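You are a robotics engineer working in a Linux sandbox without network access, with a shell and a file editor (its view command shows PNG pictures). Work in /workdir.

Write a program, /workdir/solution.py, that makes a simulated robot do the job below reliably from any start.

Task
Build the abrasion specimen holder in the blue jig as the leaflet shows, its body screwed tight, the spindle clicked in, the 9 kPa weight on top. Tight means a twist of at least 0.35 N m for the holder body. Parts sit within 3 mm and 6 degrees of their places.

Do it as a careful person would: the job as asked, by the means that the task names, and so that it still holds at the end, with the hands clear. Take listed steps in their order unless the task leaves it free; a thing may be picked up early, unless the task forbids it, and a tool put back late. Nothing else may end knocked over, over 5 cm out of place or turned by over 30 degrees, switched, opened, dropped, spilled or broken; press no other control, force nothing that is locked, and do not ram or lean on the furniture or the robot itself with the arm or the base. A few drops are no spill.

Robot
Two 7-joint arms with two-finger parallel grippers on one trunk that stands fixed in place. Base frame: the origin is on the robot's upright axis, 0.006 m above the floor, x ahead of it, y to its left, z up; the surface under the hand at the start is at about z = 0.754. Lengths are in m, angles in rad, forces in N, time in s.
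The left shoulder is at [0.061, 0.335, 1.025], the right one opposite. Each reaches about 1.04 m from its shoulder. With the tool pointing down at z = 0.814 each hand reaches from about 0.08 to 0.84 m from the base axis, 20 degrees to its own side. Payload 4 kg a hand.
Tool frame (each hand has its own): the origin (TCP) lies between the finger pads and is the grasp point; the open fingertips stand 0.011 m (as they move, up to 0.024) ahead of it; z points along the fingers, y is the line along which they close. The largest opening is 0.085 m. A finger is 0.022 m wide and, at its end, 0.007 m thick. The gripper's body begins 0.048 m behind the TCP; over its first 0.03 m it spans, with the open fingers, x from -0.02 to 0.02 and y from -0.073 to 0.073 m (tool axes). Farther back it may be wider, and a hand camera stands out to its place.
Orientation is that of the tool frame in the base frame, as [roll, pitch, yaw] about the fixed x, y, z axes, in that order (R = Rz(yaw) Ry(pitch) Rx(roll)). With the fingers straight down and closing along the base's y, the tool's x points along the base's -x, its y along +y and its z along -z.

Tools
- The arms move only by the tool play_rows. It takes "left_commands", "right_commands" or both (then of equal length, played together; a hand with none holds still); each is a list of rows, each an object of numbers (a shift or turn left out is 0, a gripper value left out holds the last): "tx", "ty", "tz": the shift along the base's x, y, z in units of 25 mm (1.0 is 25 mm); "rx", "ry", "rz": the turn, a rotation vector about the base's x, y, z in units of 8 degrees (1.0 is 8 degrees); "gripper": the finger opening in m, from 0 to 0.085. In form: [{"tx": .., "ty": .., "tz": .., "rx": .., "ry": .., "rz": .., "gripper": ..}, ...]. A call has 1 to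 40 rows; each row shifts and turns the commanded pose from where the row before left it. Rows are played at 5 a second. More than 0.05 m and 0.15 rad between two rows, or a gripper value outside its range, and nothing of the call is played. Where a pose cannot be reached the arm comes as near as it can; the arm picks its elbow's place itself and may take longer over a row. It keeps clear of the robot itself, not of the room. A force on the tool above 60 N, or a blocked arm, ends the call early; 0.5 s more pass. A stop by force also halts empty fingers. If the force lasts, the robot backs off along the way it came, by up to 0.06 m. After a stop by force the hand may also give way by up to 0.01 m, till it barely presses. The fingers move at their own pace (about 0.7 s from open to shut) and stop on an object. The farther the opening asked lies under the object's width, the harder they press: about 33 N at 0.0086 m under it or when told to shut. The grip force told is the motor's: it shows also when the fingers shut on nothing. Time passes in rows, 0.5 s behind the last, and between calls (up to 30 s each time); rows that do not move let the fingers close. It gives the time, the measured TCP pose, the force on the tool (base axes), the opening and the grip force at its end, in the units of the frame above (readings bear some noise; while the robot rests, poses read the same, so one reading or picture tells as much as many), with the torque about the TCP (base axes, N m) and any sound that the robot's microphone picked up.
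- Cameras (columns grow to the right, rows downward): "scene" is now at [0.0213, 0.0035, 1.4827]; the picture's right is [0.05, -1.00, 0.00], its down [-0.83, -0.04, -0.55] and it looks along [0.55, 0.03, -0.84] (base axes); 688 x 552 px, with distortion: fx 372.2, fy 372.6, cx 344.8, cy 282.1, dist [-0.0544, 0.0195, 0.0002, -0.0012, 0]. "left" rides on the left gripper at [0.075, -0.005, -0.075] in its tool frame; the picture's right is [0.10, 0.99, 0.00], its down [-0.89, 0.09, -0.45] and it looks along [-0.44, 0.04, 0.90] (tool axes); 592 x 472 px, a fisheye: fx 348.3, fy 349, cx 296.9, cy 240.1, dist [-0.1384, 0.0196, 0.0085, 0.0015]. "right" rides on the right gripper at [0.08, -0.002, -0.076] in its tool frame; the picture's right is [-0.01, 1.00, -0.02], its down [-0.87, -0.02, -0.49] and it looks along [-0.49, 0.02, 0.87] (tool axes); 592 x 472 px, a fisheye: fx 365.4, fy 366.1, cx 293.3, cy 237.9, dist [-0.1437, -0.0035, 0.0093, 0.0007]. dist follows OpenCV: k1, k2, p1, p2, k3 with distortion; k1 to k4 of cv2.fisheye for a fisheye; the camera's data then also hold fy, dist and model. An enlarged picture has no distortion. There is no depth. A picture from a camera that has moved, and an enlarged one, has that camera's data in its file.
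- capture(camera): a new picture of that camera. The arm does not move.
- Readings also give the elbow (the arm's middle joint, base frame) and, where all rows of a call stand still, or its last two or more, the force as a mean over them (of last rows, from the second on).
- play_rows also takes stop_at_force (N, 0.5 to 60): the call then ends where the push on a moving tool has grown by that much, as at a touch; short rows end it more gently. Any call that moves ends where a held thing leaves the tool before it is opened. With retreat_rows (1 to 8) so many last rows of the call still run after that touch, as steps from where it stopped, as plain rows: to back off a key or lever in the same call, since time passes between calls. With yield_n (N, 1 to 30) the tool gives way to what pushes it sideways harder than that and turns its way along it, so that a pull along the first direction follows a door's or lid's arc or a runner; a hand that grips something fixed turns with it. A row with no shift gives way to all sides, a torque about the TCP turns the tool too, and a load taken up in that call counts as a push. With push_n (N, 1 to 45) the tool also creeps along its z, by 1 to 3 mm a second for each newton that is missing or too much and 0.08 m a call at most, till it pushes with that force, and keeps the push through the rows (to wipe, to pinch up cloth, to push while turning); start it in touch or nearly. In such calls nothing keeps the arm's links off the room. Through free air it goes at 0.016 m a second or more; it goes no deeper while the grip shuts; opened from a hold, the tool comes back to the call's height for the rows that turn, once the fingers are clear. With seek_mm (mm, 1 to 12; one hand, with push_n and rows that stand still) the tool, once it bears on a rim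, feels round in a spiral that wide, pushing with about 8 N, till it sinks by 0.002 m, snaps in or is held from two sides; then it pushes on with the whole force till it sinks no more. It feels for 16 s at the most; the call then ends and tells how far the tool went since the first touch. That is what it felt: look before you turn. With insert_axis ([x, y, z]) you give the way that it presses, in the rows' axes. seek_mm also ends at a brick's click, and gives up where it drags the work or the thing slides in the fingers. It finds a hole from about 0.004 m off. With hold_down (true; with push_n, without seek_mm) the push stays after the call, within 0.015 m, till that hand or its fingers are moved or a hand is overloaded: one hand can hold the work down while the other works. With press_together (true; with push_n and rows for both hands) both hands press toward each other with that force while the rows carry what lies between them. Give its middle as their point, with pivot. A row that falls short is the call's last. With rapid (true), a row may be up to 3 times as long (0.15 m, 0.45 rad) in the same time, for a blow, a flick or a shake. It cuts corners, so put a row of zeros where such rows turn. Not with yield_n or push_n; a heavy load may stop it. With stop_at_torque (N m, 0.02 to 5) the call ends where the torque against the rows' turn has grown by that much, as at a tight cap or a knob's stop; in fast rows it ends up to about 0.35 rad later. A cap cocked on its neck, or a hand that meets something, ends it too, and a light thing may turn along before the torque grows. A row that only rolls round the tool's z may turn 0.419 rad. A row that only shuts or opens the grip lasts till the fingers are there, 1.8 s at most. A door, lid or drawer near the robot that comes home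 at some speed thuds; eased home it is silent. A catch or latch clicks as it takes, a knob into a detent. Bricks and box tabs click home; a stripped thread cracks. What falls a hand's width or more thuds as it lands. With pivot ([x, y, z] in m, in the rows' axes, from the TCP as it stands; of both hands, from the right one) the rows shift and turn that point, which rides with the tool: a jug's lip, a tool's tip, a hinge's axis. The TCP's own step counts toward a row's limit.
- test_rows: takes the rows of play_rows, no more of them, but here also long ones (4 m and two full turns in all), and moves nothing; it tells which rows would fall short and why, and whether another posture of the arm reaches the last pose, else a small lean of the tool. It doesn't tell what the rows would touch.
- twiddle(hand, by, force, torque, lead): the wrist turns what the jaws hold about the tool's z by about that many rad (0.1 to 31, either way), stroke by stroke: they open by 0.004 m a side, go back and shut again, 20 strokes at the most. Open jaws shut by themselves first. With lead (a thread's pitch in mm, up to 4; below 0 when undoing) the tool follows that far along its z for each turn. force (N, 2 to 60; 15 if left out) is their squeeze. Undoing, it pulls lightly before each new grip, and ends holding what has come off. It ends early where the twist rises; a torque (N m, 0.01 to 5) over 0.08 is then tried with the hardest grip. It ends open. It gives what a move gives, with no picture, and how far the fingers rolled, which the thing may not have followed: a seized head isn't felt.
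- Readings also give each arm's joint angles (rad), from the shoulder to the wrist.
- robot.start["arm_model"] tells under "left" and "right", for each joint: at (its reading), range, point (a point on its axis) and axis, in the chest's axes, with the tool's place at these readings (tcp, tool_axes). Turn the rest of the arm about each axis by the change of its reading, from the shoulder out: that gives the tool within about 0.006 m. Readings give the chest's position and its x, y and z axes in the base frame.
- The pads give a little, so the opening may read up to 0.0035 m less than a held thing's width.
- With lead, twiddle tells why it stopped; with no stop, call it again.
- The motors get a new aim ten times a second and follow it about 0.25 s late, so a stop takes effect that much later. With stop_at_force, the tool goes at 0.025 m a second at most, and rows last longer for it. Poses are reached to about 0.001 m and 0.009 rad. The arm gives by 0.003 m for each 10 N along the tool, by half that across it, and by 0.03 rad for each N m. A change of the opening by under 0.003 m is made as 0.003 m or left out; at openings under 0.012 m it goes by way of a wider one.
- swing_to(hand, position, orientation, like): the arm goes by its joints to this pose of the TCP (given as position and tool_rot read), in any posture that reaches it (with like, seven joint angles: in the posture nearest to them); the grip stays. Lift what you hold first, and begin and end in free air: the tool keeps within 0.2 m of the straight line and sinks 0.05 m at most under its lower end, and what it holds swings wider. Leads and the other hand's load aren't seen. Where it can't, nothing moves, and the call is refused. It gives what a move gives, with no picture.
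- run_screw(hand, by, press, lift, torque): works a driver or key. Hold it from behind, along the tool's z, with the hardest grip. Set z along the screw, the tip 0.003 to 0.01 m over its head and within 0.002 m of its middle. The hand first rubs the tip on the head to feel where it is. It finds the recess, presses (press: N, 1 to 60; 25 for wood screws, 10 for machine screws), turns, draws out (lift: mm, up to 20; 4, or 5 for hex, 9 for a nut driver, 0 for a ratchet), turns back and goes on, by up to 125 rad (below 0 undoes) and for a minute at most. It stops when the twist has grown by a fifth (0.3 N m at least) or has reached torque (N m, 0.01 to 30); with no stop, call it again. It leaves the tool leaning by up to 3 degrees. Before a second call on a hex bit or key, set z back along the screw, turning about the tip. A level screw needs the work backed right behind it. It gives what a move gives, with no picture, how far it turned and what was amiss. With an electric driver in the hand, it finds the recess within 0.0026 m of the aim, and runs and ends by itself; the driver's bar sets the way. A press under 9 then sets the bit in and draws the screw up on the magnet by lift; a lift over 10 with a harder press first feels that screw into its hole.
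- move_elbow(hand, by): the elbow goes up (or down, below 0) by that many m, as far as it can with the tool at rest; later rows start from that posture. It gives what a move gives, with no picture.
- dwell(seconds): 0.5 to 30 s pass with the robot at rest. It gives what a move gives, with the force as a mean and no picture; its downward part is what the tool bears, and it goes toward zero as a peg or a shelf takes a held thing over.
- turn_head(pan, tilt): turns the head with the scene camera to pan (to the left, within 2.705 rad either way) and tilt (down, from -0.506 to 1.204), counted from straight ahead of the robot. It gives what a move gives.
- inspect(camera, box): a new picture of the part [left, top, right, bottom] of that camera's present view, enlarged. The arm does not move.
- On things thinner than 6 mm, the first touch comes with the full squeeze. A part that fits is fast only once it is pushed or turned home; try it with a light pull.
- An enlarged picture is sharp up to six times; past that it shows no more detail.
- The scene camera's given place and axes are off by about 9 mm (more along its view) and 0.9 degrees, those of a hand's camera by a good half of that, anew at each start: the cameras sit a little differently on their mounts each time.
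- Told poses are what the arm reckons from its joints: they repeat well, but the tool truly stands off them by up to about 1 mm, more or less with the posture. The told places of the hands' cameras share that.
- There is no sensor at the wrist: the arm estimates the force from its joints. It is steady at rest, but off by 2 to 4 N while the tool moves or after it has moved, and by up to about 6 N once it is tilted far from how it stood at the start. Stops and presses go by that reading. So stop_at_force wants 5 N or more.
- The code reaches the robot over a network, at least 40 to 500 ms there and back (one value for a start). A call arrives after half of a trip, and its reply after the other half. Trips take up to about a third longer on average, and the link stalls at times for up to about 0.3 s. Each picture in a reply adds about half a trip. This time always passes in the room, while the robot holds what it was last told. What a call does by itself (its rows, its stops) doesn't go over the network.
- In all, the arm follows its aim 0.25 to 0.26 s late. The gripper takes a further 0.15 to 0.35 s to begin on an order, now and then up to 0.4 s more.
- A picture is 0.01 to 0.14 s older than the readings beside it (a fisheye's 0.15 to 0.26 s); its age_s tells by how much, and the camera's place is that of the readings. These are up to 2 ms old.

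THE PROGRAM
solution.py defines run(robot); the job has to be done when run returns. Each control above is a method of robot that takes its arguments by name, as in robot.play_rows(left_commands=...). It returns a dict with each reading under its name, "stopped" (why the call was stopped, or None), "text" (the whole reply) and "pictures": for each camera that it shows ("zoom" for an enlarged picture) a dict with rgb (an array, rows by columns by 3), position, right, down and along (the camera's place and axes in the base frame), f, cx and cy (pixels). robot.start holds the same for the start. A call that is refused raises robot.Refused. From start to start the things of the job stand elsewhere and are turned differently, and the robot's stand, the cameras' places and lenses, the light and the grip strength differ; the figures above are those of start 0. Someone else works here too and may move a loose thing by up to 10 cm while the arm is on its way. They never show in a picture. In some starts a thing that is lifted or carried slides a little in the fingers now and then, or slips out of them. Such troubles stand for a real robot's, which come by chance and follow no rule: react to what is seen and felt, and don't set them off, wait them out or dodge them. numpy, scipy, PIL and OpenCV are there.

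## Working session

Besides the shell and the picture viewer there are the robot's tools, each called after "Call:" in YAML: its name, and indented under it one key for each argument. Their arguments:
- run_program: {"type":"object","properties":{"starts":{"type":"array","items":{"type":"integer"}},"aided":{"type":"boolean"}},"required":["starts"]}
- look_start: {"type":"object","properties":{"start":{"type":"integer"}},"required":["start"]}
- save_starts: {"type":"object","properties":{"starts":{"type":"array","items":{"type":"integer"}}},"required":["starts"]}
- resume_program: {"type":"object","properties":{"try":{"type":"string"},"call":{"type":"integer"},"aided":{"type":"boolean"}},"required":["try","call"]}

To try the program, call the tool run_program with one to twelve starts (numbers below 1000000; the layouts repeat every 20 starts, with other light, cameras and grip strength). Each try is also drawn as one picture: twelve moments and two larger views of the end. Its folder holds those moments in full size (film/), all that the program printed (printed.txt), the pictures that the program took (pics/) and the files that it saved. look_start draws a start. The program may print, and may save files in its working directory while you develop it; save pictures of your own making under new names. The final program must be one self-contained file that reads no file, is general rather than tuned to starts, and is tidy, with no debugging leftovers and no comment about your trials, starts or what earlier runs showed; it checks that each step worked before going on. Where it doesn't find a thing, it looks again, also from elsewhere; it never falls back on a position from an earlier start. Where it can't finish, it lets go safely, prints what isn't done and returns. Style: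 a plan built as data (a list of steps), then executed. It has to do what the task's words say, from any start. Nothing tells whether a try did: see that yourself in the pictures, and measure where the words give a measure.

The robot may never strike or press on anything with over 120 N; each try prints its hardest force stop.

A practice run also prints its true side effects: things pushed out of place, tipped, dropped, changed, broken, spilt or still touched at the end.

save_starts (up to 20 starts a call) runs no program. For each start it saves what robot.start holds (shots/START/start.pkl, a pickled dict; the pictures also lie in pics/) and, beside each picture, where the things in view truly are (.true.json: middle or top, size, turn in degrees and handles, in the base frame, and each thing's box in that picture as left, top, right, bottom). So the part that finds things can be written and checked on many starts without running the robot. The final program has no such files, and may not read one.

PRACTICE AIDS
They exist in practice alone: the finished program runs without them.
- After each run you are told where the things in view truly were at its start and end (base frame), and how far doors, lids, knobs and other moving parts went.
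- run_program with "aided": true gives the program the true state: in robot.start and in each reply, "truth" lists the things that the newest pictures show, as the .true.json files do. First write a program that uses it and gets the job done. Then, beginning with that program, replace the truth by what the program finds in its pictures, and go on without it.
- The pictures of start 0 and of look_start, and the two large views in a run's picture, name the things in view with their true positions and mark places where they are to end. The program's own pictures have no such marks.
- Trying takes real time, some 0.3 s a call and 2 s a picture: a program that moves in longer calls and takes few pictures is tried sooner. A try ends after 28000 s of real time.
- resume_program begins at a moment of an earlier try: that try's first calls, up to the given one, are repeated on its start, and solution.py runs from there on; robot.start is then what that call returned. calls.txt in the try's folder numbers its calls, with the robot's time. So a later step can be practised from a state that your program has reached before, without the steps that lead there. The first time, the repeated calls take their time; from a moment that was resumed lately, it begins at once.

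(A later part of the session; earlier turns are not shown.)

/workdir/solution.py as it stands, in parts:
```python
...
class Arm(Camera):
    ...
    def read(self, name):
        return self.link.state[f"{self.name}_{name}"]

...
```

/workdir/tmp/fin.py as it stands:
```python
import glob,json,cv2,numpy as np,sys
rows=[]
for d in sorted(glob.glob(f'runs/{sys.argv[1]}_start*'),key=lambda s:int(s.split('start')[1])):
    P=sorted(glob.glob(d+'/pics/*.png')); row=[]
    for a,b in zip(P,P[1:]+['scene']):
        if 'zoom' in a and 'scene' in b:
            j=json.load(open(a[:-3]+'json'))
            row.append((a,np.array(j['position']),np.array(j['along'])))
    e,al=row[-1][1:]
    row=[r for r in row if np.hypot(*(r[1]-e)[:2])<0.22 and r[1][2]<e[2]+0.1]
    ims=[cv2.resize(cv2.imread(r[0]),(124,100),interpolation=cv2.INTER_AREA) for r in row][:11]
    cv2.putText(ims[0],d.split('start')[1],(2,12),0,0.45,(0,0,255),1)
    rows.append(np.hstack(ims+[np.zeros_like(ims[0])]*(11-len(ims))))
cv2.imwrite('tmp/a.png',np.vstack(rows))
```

View /workdir/tmp/a.png

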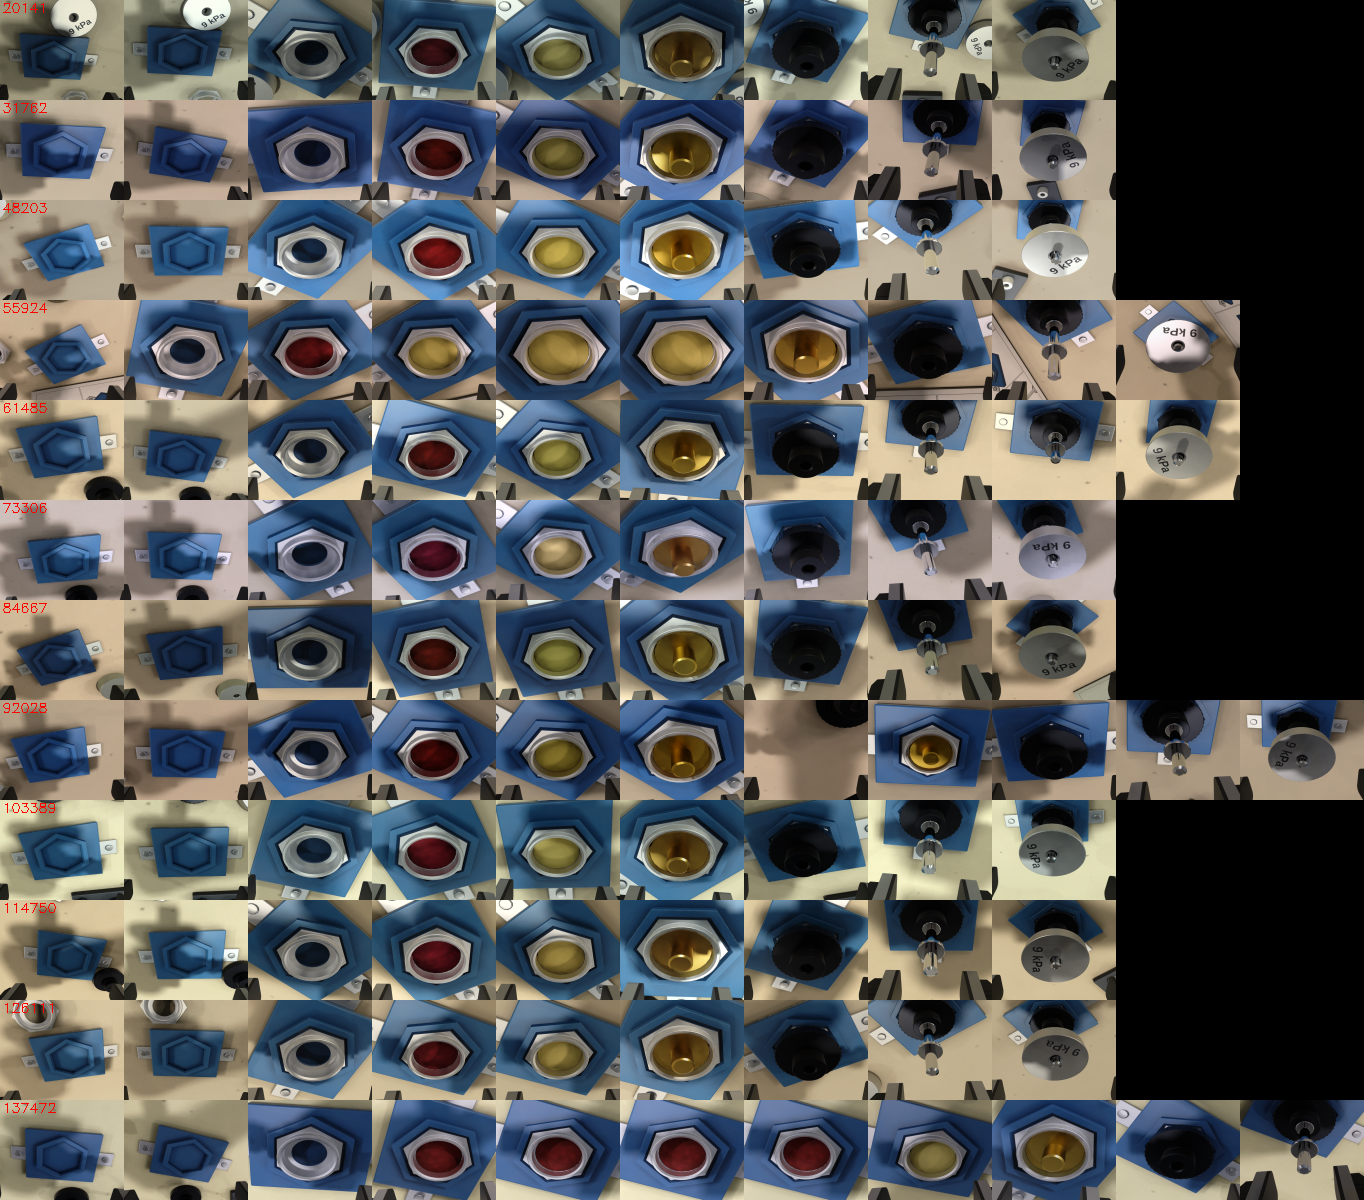

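Call:
run_program:
  starts: [148833,150194,161555,172916,184277,195638,206999,218360]

```text
start 148833: the program ran to its end; ended at 622 s after 426 calls; force stops 0; side effects: none; picture: runs/053_start148833/film.png
truly, at the start (base frame, m): clamp ring middle [0.313, -0.12, 0.826], turned -163.0 degrees; cloth specimen middle [0.488, 0.091, 0.842], turned -119.0 degrees; foam disc middle [0.521, 0.151, 0.843], turned -119.0 degrees; brass insert middle [0.38, -0.146, 0.83], turned -176.0 degrees; thin loading weight middle [0.353, -0.025, 0.828], turned 107.0 degrees; holder body middle [0.435, -0.275, 0.837], turned -50.0 degrees; holder spindle middle [0.462, 0.044, 0.884], turned -119.0 degrees; disc stand middle [0.494, 0.102, 0.832], turned -119.0 degrees; label middle [0.584, 0.381, 0.895], turned -103.0 degrees; label feeder middle [0.627, 0.371, 0.856], turned -103.0 degrees; thick loading weight middle [0.359, -0.383, 0.833], turned -152.0 degrees
truly, at the end (base frame, m): clamp ring middle [0.497, -0.14, 0.836], turned -165.0 degrees; thin loading weight middle [0.497, -0.14, 0.941], turned 147.0 degrees; holder body middle [0.497, -0.14, 0.856], turned 63.0 degrees; holder spindle middle [0.497, -0.14, 0.912], turned -149.0 degrees; thick loading weight middle [0.359, -0.383, 0.833], turned -152.0 degrees; label middle [0.584, 0.381, 0.895], turned -103.0 degrees; blue mailer right inner wall middle [0.471, 0.553, 0.819], turned to 0.0 degrees (shut 90.0, open 0.0); blue mailer right wall top middle [0.497, 0.574, 0.819], turned to 0.0 degrees (shut 90.0, open 0.0); blue mailer right outer wall middle [0.523, 0.596, 0.819], turned to -0.0 degrees (shut 90.0, open 0.0); label feeder middle [0.627, 0.371, 0.856], turned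 -103.0 degrees; blue mailer right back ear middle [0.584, 0.537, 0.819], turned to 0.0 degrees (shut 90.0, open 0.0); blue mailer right front ear middle [0.476, 0.667, 0.819], turned to -0.0 degrees (shut 90.0, open 0.0)
truly, parts that move: blue mailer right inner wall turns from 90 (shut) to 0 (open) degrees: 0 at the start, 0 to 0 on the way, 0 at the end; blue mailer right wall top turns from 90 (shut) to 0 (open) degrees: 0 at the start, 0 to 0 on the way, 0 at the end; blue mailer right outer wall turns from 90 (shut) to 0 (open) degrees: -0 at the start, -0 to -0 on the way, -0 at the end; blue mailer right back ear turns from 90 (shut) to 0 (open) degrees: 0 at the start, 0 to 0 on the way, 0 at the end; blue mailer right front ear turns from 90 (shut) to 0 (open) degrees: -0 at the start, -0 to -0 on the way, -0 at the end; blue mailer right lid wing turns from 90 (shut) to 0 (open) degrees: 0 at the start, 0 to 0 on the way, 0 at the end
While trying to lay the cloth specimen in the ring: the cloth specimen hung askew between the fingers.
Still to do: lay the cloth specimen in the ring.
The holder is built.

start 150194: the program ran to its end; ended at 571 s after 372 calls; force stops 0; side effects: none; picture: runs/053_start150194/film.png
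truly, at the start (base frame, m): clamp ring middle [0.447, -0.11, 0.701], turned 49.0 degrees; cloth specimen middle [0.621, -0.042, 0.716], turned -112.0 degrees; foam disc middle [0.644, 0.017, 0.717], turned -112.0 degrees; brass insert middle [0.399, -0.25, 0.705], turned -73.0 degrees; thin loading weight middle [0.514, -0.4, 0.703], turned 172.0 degrees; holder body middle [0.391, -0.369, 0.711], turned -141.0 degrees; holder spindle middle [0.603, -0.087, 0.757], turned -112.0 degrees; leaflet middle [0.737, -0.376, 0.818], turned -112.0 degrees; thick loading weight middle [0.403, -0.465, 0.708], turned -136.0 degrees; blue mailer right front ear middle [0.547, 0.528, 0.694], turned to -0.0 degrees (shut 90.0, open 0.0); blue mailer front wall middle [0.575, 0.632, 0.694], turned to 0.0 degrees (shut 90.0, open 0.0); blue mailer right outer wall middle [0.619, 0.499, 0.694], turned to -0.0 degrees (shut 90.0, open 0.0); blue mailer right wall top middle [0.611, 0.469, 0.694], turned to 0.0 degrees (shut 90.0, open 0.0); blue mailer right inner wall middle [0.603, 0.44, 0.694], turned to 0.0 degrees (shut 90.0, open 0.0); blue mailer middle [0.65, 0.611, 0.694], turned -106.0 degrees; blue mailer right back ear middle [0.696, 0.487, 0.694], turned to 0.0 degrees (shut 90.0, open 0.0)
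truly, at the end (base frame, m): clamp ring middle [0.523, -0.234, 0.711], turned 15.0 degrees; thin loading weight middle [0.523, -0.234, 0.812], turned -178.0 degrees; holder body middle [0.523, -0.234, 0.731], turned 177.0 degrees; holder spindle middle [0.523, -0.234, 0.785], turned -121.0 degrees; thick loading weight middle [0.403, -0.465, 0.708], turned -136.0 degrees
truly, parts that move: blue mailer right front ear turns from 90 (shut) to 0 (open) degrees: -0 at the start, -0 to -0 on the way, -0 at the end; blue mailer front wall turns from 90 (shut) to 0 (open) degrees: 0 at the start, 0 to 0 on the way, 0 at the end; blue mailer right outer wall turns from 90 (shut) to 0 (open) degrees: -0 at the start, -0 to -0 on the way, -0 at the end; blue mailer right wall top turns from 90 (shut) to 0 (open) degrees: 0 at the start, 0 to 0 on the way, 0 at the end; blue mailer right inner wall turns from 90 (shut) to 0 (open) degrees: 0 at the start, 0 to 0 on the way, 0 at the end; blue mailer right back ear turns from 90 (shut) to 0 (open) degrees: 0 at the start, 0 to 0 on the way, 0 at the end; blue mailer right lid wing turns from 90 (shut) to 0 (open) degrees: 0 at the start, 0 to 0 on the way, 0 at the end
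The holder is built.

start 161555: the program ran to its end; ended at 625 s after 374 calls; force stops 0; side effects: none; picture: runs/053_start161555/film.png
truly, at the start (base frame, m): clamp ring middle [0.639, -0.077, 0.725], turned -83.0 degrees; cloth specimen middle [0.527, 0.193, 0.739], turned -113.0 degrees; foam disc middle [0.551, 0.248, 0.74], turned -113.0 degrees; brass insert middle [0.425, 0.127, 0.729], turned 0.0 degrees; thin loading weight middle [0.613, -0.251, 0.726], turned 19.0 degrees; holder body middle [0.644, 0.037, 0.734], turned 90.0 degrees; holder spindle middle [0.509, 0.149, 0.777], turned -113.0 degrees; disc stand middle [0.532, 0.203, 0.73], turned -113.0 degrees; label middle [0.473, 0.461, 0.79], turned -84.0 degrees; thick loading weight middle [0.518, -0.293, 0.732], turned -57.0 degrees; label feeder middle [0.514, 0.466, 0.753], turned -84.0 degrees; leaflet middle [0.849, -0.016, 0.845], turned -96.0 degrees; conical flask middle [0.842, 0.372, 0.787], turned -124.0 degrees
truly, at the end (base frame, m): clamp ring middle [0.557, -0.04, 0.734], turned -85.0 degrees; thin loading weight middle [0.557, -0.04, 0.83], turned 19.0 degrees; holder body middle [0.557, -0.04, 0.753], turned 70.0 degrees; holder spindle middle [0.557, -0.04, 0.804], turned -123.0 degrees; label middle [0.473, 0.461, 0.79], turned -84.0 degrees; label feeder middle [0.514, 0.466, 0.753], turned -84.0 degrees; thick loading weight middle [0.518, -0.293, 0.732], turned -57.0 degrees; blue mailer right front ear middle [0.368, 0.653, 0.718], turned to -0.0 degrees (shut 90.0, open 0.0); blue mailer right inner wall middle [0.475, 0.642, 0.718], turned to 0.0 degrees (shut 90.0, open 0.0)
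truly, parts that move: blue mailer right front ear turns from 90 (shut) to 0 (open) degrees: -0 at the start, -0 to -0 on the way, -0 at the end; blue mailer right inner wall turns from 90 (shut) to 0 (open) degrees: 0 at the start, 0 to 0 on the way, 0 at the end; blue mailer right wall top turns from 90 (shut) to 0 (open) degrees: 0 at the start, 0 to 0 on the way, 0 at the end; blue mailer right outer wall turns from 90 (shut) to 0 (open) degrees: -0 at the start, -0 to -0 on the way, -0 at the end
The holder is built.

start 172916: the program ran to its end; ended at 788 s after 440 calls; force stops 0; side effects: none; picture: runs/053_start172916/film.png
truly, at the start (base frame, m): clamp ring middle [0.461, 0.168, 0.777], turned -139.0 degrees; cloth specimen middle [0.623, 0.084, 0.795], turned -106.0 degrees; foam disc middle [0.64, 0.146, 0.796], turned -106.0 degrees; brass insert middle [0.445, 0.079, 0.782], turned 111.0 degrees; thin loading weight middle [0.584, -0.198, 0.779], turned 132.0 degrees; holder body middle [0.516, -0.14, 0.789], turned -35.0 degrees; holder spindle middle [0.595, 0.048, 0.837], turned 82.0 degrees; conical flask middle [0.563, 0.263, 0.843], turned -61.0 degrees; label middle [0.504, 0.395, 0.846], turned -81.0 degrees; label feeder middle [0.548, 0.402, 0.806], turned -81.0 degrees; thick loading weight middle [0.573, -0.319, 0.784], turned -128.0 degrees; disc stand middle [0.626, 0.096, 0.784], turned -106.0 degrees; blue mailer right lid wing middle [0.549, 0.509, 0.769], turned to 0.0 degrees (shut 90.0, open 0.0); blue mailer right inner wall middle [0.355, 0.491, 0.769], turned to 0.0 degrees (shut 90.0, open 0.0); blue mailer right back ear middle [0.464, 0.532, 0.769], turned to 0.0 degrees (shut 90.0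, open 0.0); blue mailer right wall top middle [0.367, 0.523, 0.769], turned to 0.0 degrees (shut 90.0, open 0.0)
truly, at the end (base frame, m): clamp ring middle [0.609, -0.079, 0.788], turned -142.0 degrees; thin loading weight middle [0.609, -0.079, 0.908], turned 152.0 degrees; holder body middle [0.609, -0.079, 0.812], turned -126.0 degrees; holder spindle middle [0.609, -0.079, 0.876], turned 72.0 degrees; label middle [0.504, 0.395, 0.846], turned -81.0 degrees; blue mailer right inner wall middle [0.355, 0.491, 0.769], turned to 0.0 degrees (shut 90.0, open 0.0); blue mailer right wall top middle [0.367, 0.523, 0.769], turned to 0.0 degrees (shut 90.0, open 0.0); blue mailer right outer wall middle [0.38, 0.555, 0.769], turned to -0.0 degrees (shut 90.0, open 0.0); label feeder middle [0.548, 0.402, 0.806], turned -81.0 degrees; blue mailer right back ear middle [0.464, 0.532, 0.769], turned to 0.0 degrees (shut 90.0, open 0.0); blue mailer right front ear middle [0.304, 0.596, 0.769], turned to -0.0 degrees (shut 90.0, open 0.0); blue mailer right lid wing middle [0.549, 0.509, 0.769], turned to 0.0 degrees (shut 90.0, open 0.0); conical flask middle [0.563, 0.263, 0.843], turned -61.0 degrees; thick loading weight middle [0.573, -0.319, 0.784], turned -128.0 degrees; blue mailer middle [0.429, 0.675, 0.769], turned -112.0 degrees
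truly, parts that move: blue mailer right lid wing turns from 90 (shut) to 0 (open) degrees: 0 at the start, 0 to 0 on the way, 0 at the end; blue mailer right inner wall turns from 90 (shut) to 0 (open) degrees: 0 at the start, 0 to 0 on the way, 0 at the end; blue mailer right back ear turns from 90 (shut) to 0 (open) degrees: 0 at the start, 0 to 0 on the way, 0 at the end; blue mailer right wall top turns from 90 (shut) to 0 (open) degrees: 0 at the start, 0 to 0 on the way, 0 at the end; blue mailer right outer wall turns from 90 (shut) to 0 (open) degrees: -0 at the start, -0 to -0 on the way, -0 at the end; blue mailer right front ear turns from 90 (shut) to 0 (open) degrees: -0 at the start, -0 to -0 on the way, -0 at the end; blue mailer tuck flap turns from 90 (shut) to 0 (open) degrees: -0 at the start, -0 to -0 on the way, -0 at the end
The holder is built.

start 184277: the program ran to its end; ended at 532 s after 374 calls; force stops 0; side effects: none; picture: runs/053_start184277/film.png
truly, at the start (base frame, m): clamp ring middle [0.447, -0.01, 0.713], turned 11.0 degrees; cloth specimen middle [0.502, 0.118, 0.727], turned -81.0 degrees; foam disc middle [0.493, 0.179, 0.728], turned -81.0 degrees; brass insert middle [0.633, -0.077, 0.717], turned 71.0 degrees; thin loading weight middle [0.392, -0.269, 0.715], turned -179.0 degrees; holder body middle [0.612, -0.25, 0.722], turned 152.0 degrees; holder spindle middle [0.51, 0.07, 0.764], turned -81.0 degrees; thick loading weight middle [0.476, -0.261, 0.719], turned -137.0 degrees; label middle [0.56, 0.372, 0.775], turned -93.0 degrees; disc stand middle [0.501, 0.129, 0.719], turned -81.0 degrees; leaflet middle [0.849, -0.075, 0.829], turned -85.0 degrees; label feeder middle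 [0.6, 0.37, 0.74], turned -93.0 degrees
truly, at the end (base frame, m): clamp ring middle [0.569, -0.059, 0.722], turned 27.0 degrees; thin loading weight middle [0.57, -0.059, 0.815], turned -179.0 degrees; holder body middle [0.569, -0.059, 0.74], turned -58.0 degrees; holder spindle middle [0.569, -0.059, 0.79], turned -90.0 degrees; label middle [0.56, 0.372, 0.775], turned -93.0 degrees; blue mailer right front ear middle [0.498, 0.496, 0.707], turned to -0.0 degrees (shut 90.0, open 0.0); blue mailer front wall middle [0.432, 0.579, 0.707], turned to 0.0 degrees (shut 90.0, open 0.0)
truly, parts that move: blue mailer right front ear turns from 90 (shut) to 0 (open) degrees: -0 at the start, -0 to -0 on the way, -0 at the end; blue mailer front wall turns from 90 (shut) to 0 (open) degrees: 0 at the start, 0 to 0 on the way, 0 at the end; blue mailer right inner wall turns from 90 (shut) to 0 (open) degrees: 0 at the start, 0 to 0 on the way, 0 at the end; blue mailer right wall top turns from 90 (shut) to 0 (open) degrees: 0 at the start, 0 to 0 on the way, 0 at the end; blue mailer right outer wall turns from 90 (shut) to 0 (open) degrees: -0 at the start, -0 to -0 on the way, -0 at the end; blue mailer right back ear turns from 90 (shut) to 0 (open) degrees: 0 at the start, 0 to 0 on the way, 0 at the end
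The holder is built.

start 195638: the program ran to its end; ended at 662 s after 386 calls; force stops 0; side effects: none; picture: runs/053_start195638/film.png
truly, at the start (base frame, m): clamp ring middle [0.384, -0.314, 0.635], turned -159.0 degrees; cloth specimen middle [0.547, 0.029, 0.65], turned -91.0 degrees; foam disc middle [0.548, 0.092, 0.651], turned -91.0 degrees; brass insert middle [0.295, -0.094, 0.639], turned 171.0 degrees; thin loading weight middle [0.417, 0.066, 0.637], turned 115.0 degrees; holder body middle [0.395, -0.074, 0.645], turned 106.0 degrees; holder spindle middle [0.53, -0.031, 0.687], turned -94.0 degrees; reagent jar middle [0.59, -0.375, 0.687], turned -158.0 degrees; label middle [0.527, 0.29, 0.696], turned -104.0 degrees; disc stand middle [0.547, 0.041, 0.641], turned -91.0 degrees; label feeder middle [0.566, 0.281, 0.661], turned -104.0 degrees; thick loading weight middle [0.323, -0.345, 0.64], turned -56.0 degrees; leaflet middle [0.743, -0.108, 0.749], turned -113.0 degrees; lab bottle middle [0.84, 0.222, 0.692], turned 53.0 degrees
truly, at the end (base frame, m): clamp ring middle [0.45, -0.147, 0.644], turned -165.0 degrees; thin loading weight middle [0.45, -0.147, 0.748], turned 85.0 degrees; holder body middle [0.45, -0.147, 0.665], turned -87.0 degrees; holder spindle middle [0.449, -0.147, 0.72], turned -104.0 degrees; label middle [0.527, 0.29, 0.696], turned -104.0 degrees; thick loading weight middle [0.323, -0.345, 0.64], turned -56.0 degrees; blue mailer right front ear middle [0.46, 0.491, 0.628], turned to -0.0 degrees (shut 90.0, open 0.0); reagent jar middle [0.59, -0.375, 0.687], turned -158.0 degrees
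truly, parts that move: blue mailer right front ear turns from 90 (shut) to 0 (open) degrees: -0 at the start, -0 to -0 on the way, -0 at the end; blue mailer right inner wall turns from 90 (shut) to 0 (open) degrees: 0 at the start, 0 to 0 on the way, 0 at the end; blue mailer right wall top turns from 90 (shut) to 0 (open) degrees: 0 at the start, 0 to 0 on the way, 0 at the end; blue mailer right outer wall turns from 90 (shut) to 0 (open) degrees: -0 at the start, -0 to -0 on the way, -0 at the end
The holder is built.

start 206999: the program ran to its end; ended at 682 s after 413 calls; force stops 0; side effects: none; picture: runs/053_start206999/film.png
truly, at the start (base frame, m): clamp ring middle [0.743, 0.183, 0.737], turned -80.0 degrees; cloth specimen middle [0.561, 0.132, 0.755], turned -84.0 degrees; foam disc middle [0.554, 0.2, 0.756], turned -84.0 degrees; brass insert middle [0.451, 0.161, 0.742], turned 20.0 degrees; thin loading weight middle [0.503, -0.008, 0.739], turned -14.0 degrees; holder body middle [0.415, 0.001, 0.749], turned -116.0 degrees; holder spindle middle [0.567, 0.079, 0.801], turned -84.0 degrees; steel wash pot middle [0.545, -0.248, 0.79], turned -152.0 degrees; disc stand middle [0.56, 0.145, 0.744], turned -84.0 degrees; thick loading weight middle [0.454, -0.303, 0.744], turned -113.0 degrees; label middle [0.643, 0.489, 0.806], turned -99.0 degrees; leaflet middle [0.862, -0.157, 0.866], turned -110.0 degrees; label feeder middle [0.687, 0.482, 0.767], turned -99.0 degrees
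truly, at the end (base frame, m): clamp ring middle [0.586, -0.064, 0.748], turned -101.0 degrees; thin loading weight middle [0.587, -0.064, 0.865], turned -24.0 degrees; holder body middle [0.586, -0.064, 0.771], turned -30.0 degrees; holder spindle middle [0.586, -0.064, 0.833], turned -93.0 degrees; thick loading weight middle [0.454, -0.303, 0.744], turned -113.0 degrees; label middle [0.643, 0.489, 0.806], turned -99.0 degrees; steel wash pot middle [0.545, -0.248, 0.79], turned -152.0 degrees
The holder is built.

start 218360: the program ran to its end; ended at 575 s after 400 calls; force stops 0; side effects: none; picture: runs/053_start218360/film.png
truly, at the start (base frame, m): clamp ring middle [0.434, 0.087, 0.763], turned 32.0 degrees; cloth specimen middle [0.583, 0.218, 0.78], turned -99.0 degrees; foam disc middle [0.594, 0.284, 0.781], turned -99.0 degrees; brass insert middle [0.384, 0.18, 0.768], turned -34.0 degrees; thin loading weight middle [0.607, -0.146, 0.765], turned -100.0 degrees; holder body middle [0.513, -0.147, 0.775], turned -165.0 degrees; holder spindle middle [0.575, 0.165, 0.824], turned -99.0 degrees; thick loading weight middle [0.537, -0.243, 0.77], turned -66.0 degrees; disc stand middle [0.585, 0.23, 0.77], turned -99.0 degrees; small spray bottle middle [0.674, 0.444, 0.874], turned 84.0 degrees; label middle [0.444, 0.554, 0.834], turned -80.0 degrees; label feeder middle [0.489, 0.562, 0.794], turned -80.0 degrees; leaflet middle [0.843, 0.088, 0.896], turned -92.0 degrees
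truly, at the end (base frame, m): clamp ring middle [0.568, 0.037, 0.774], turned -21.0 degrees; thin loading weight middle [0.568, 0.037, 0.884], turned -93.0 degrees; holder body middle [0.568, 0.037, 0.795], turned -113.0 degrees; holder spindle middle [0.568, 0.037, 0.854], turned -109.0 degrees; label middle [0.444, 0.554, 0.834], turned -80.0 degrees; label feeder middle [0.489, 0.562, 0.794], turned -80.0 degrees; small spray bottle middle [0.674, 0.444, 0.874], turned 84.0 degrees; thick loading weight middle [0.537, -0.243, 0.77], turned -66.0 degrees
The holder is built.
```

```bash
cd /workdir; cmp solution.py runs/053_start218360/solution.py && cmp solution.py solution_final_052.py && echo same; grep -n -i "open(\|truth\|dbg\|pickle\|trial\|earlier\|sleep" solution.py; python tmp/fin.py 053
```

```text
same
511:    """The guess, shifted and turned to where its edges show best, by ever closer trials round the best so far."""
517:        trials = DICE.choice(leaders, count) + spread * DICE.normal(size=(count, 6)) @ leeway[:6, :6]
521:            points = np.einsum("nij,kj->nki", turn(trials[:, 3:]), guess.to_base(own[some]) - guess.middle)
522:            scores += edge_evidence(view, view.project(guess.middle + trials[:, None, :3] + points), across[some],
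524:        leaders = trials[np.argsort(-scores)[:30]]
616:    """The pixels that show something which an earlier picture from the same place did not."""
```

View /workdir/tmp/a.png

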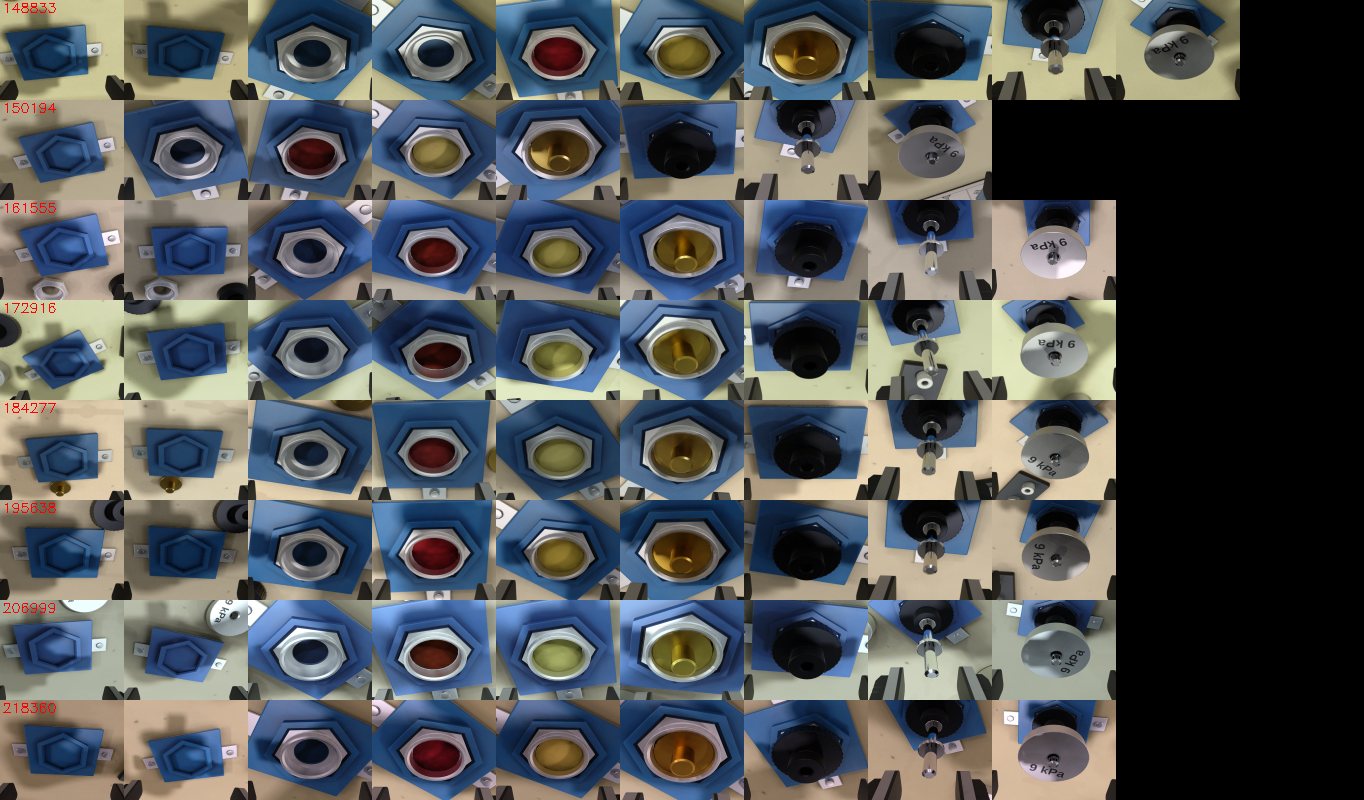

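```bash
cd /workdir && cmp solution.py solution_final_052.py && echo identical && python3 -c "import ast;ast.parse(open('solution.py').read());print('parses')" && wc -l solution.py
```

```text
identical
parses
1889 solution.py
```

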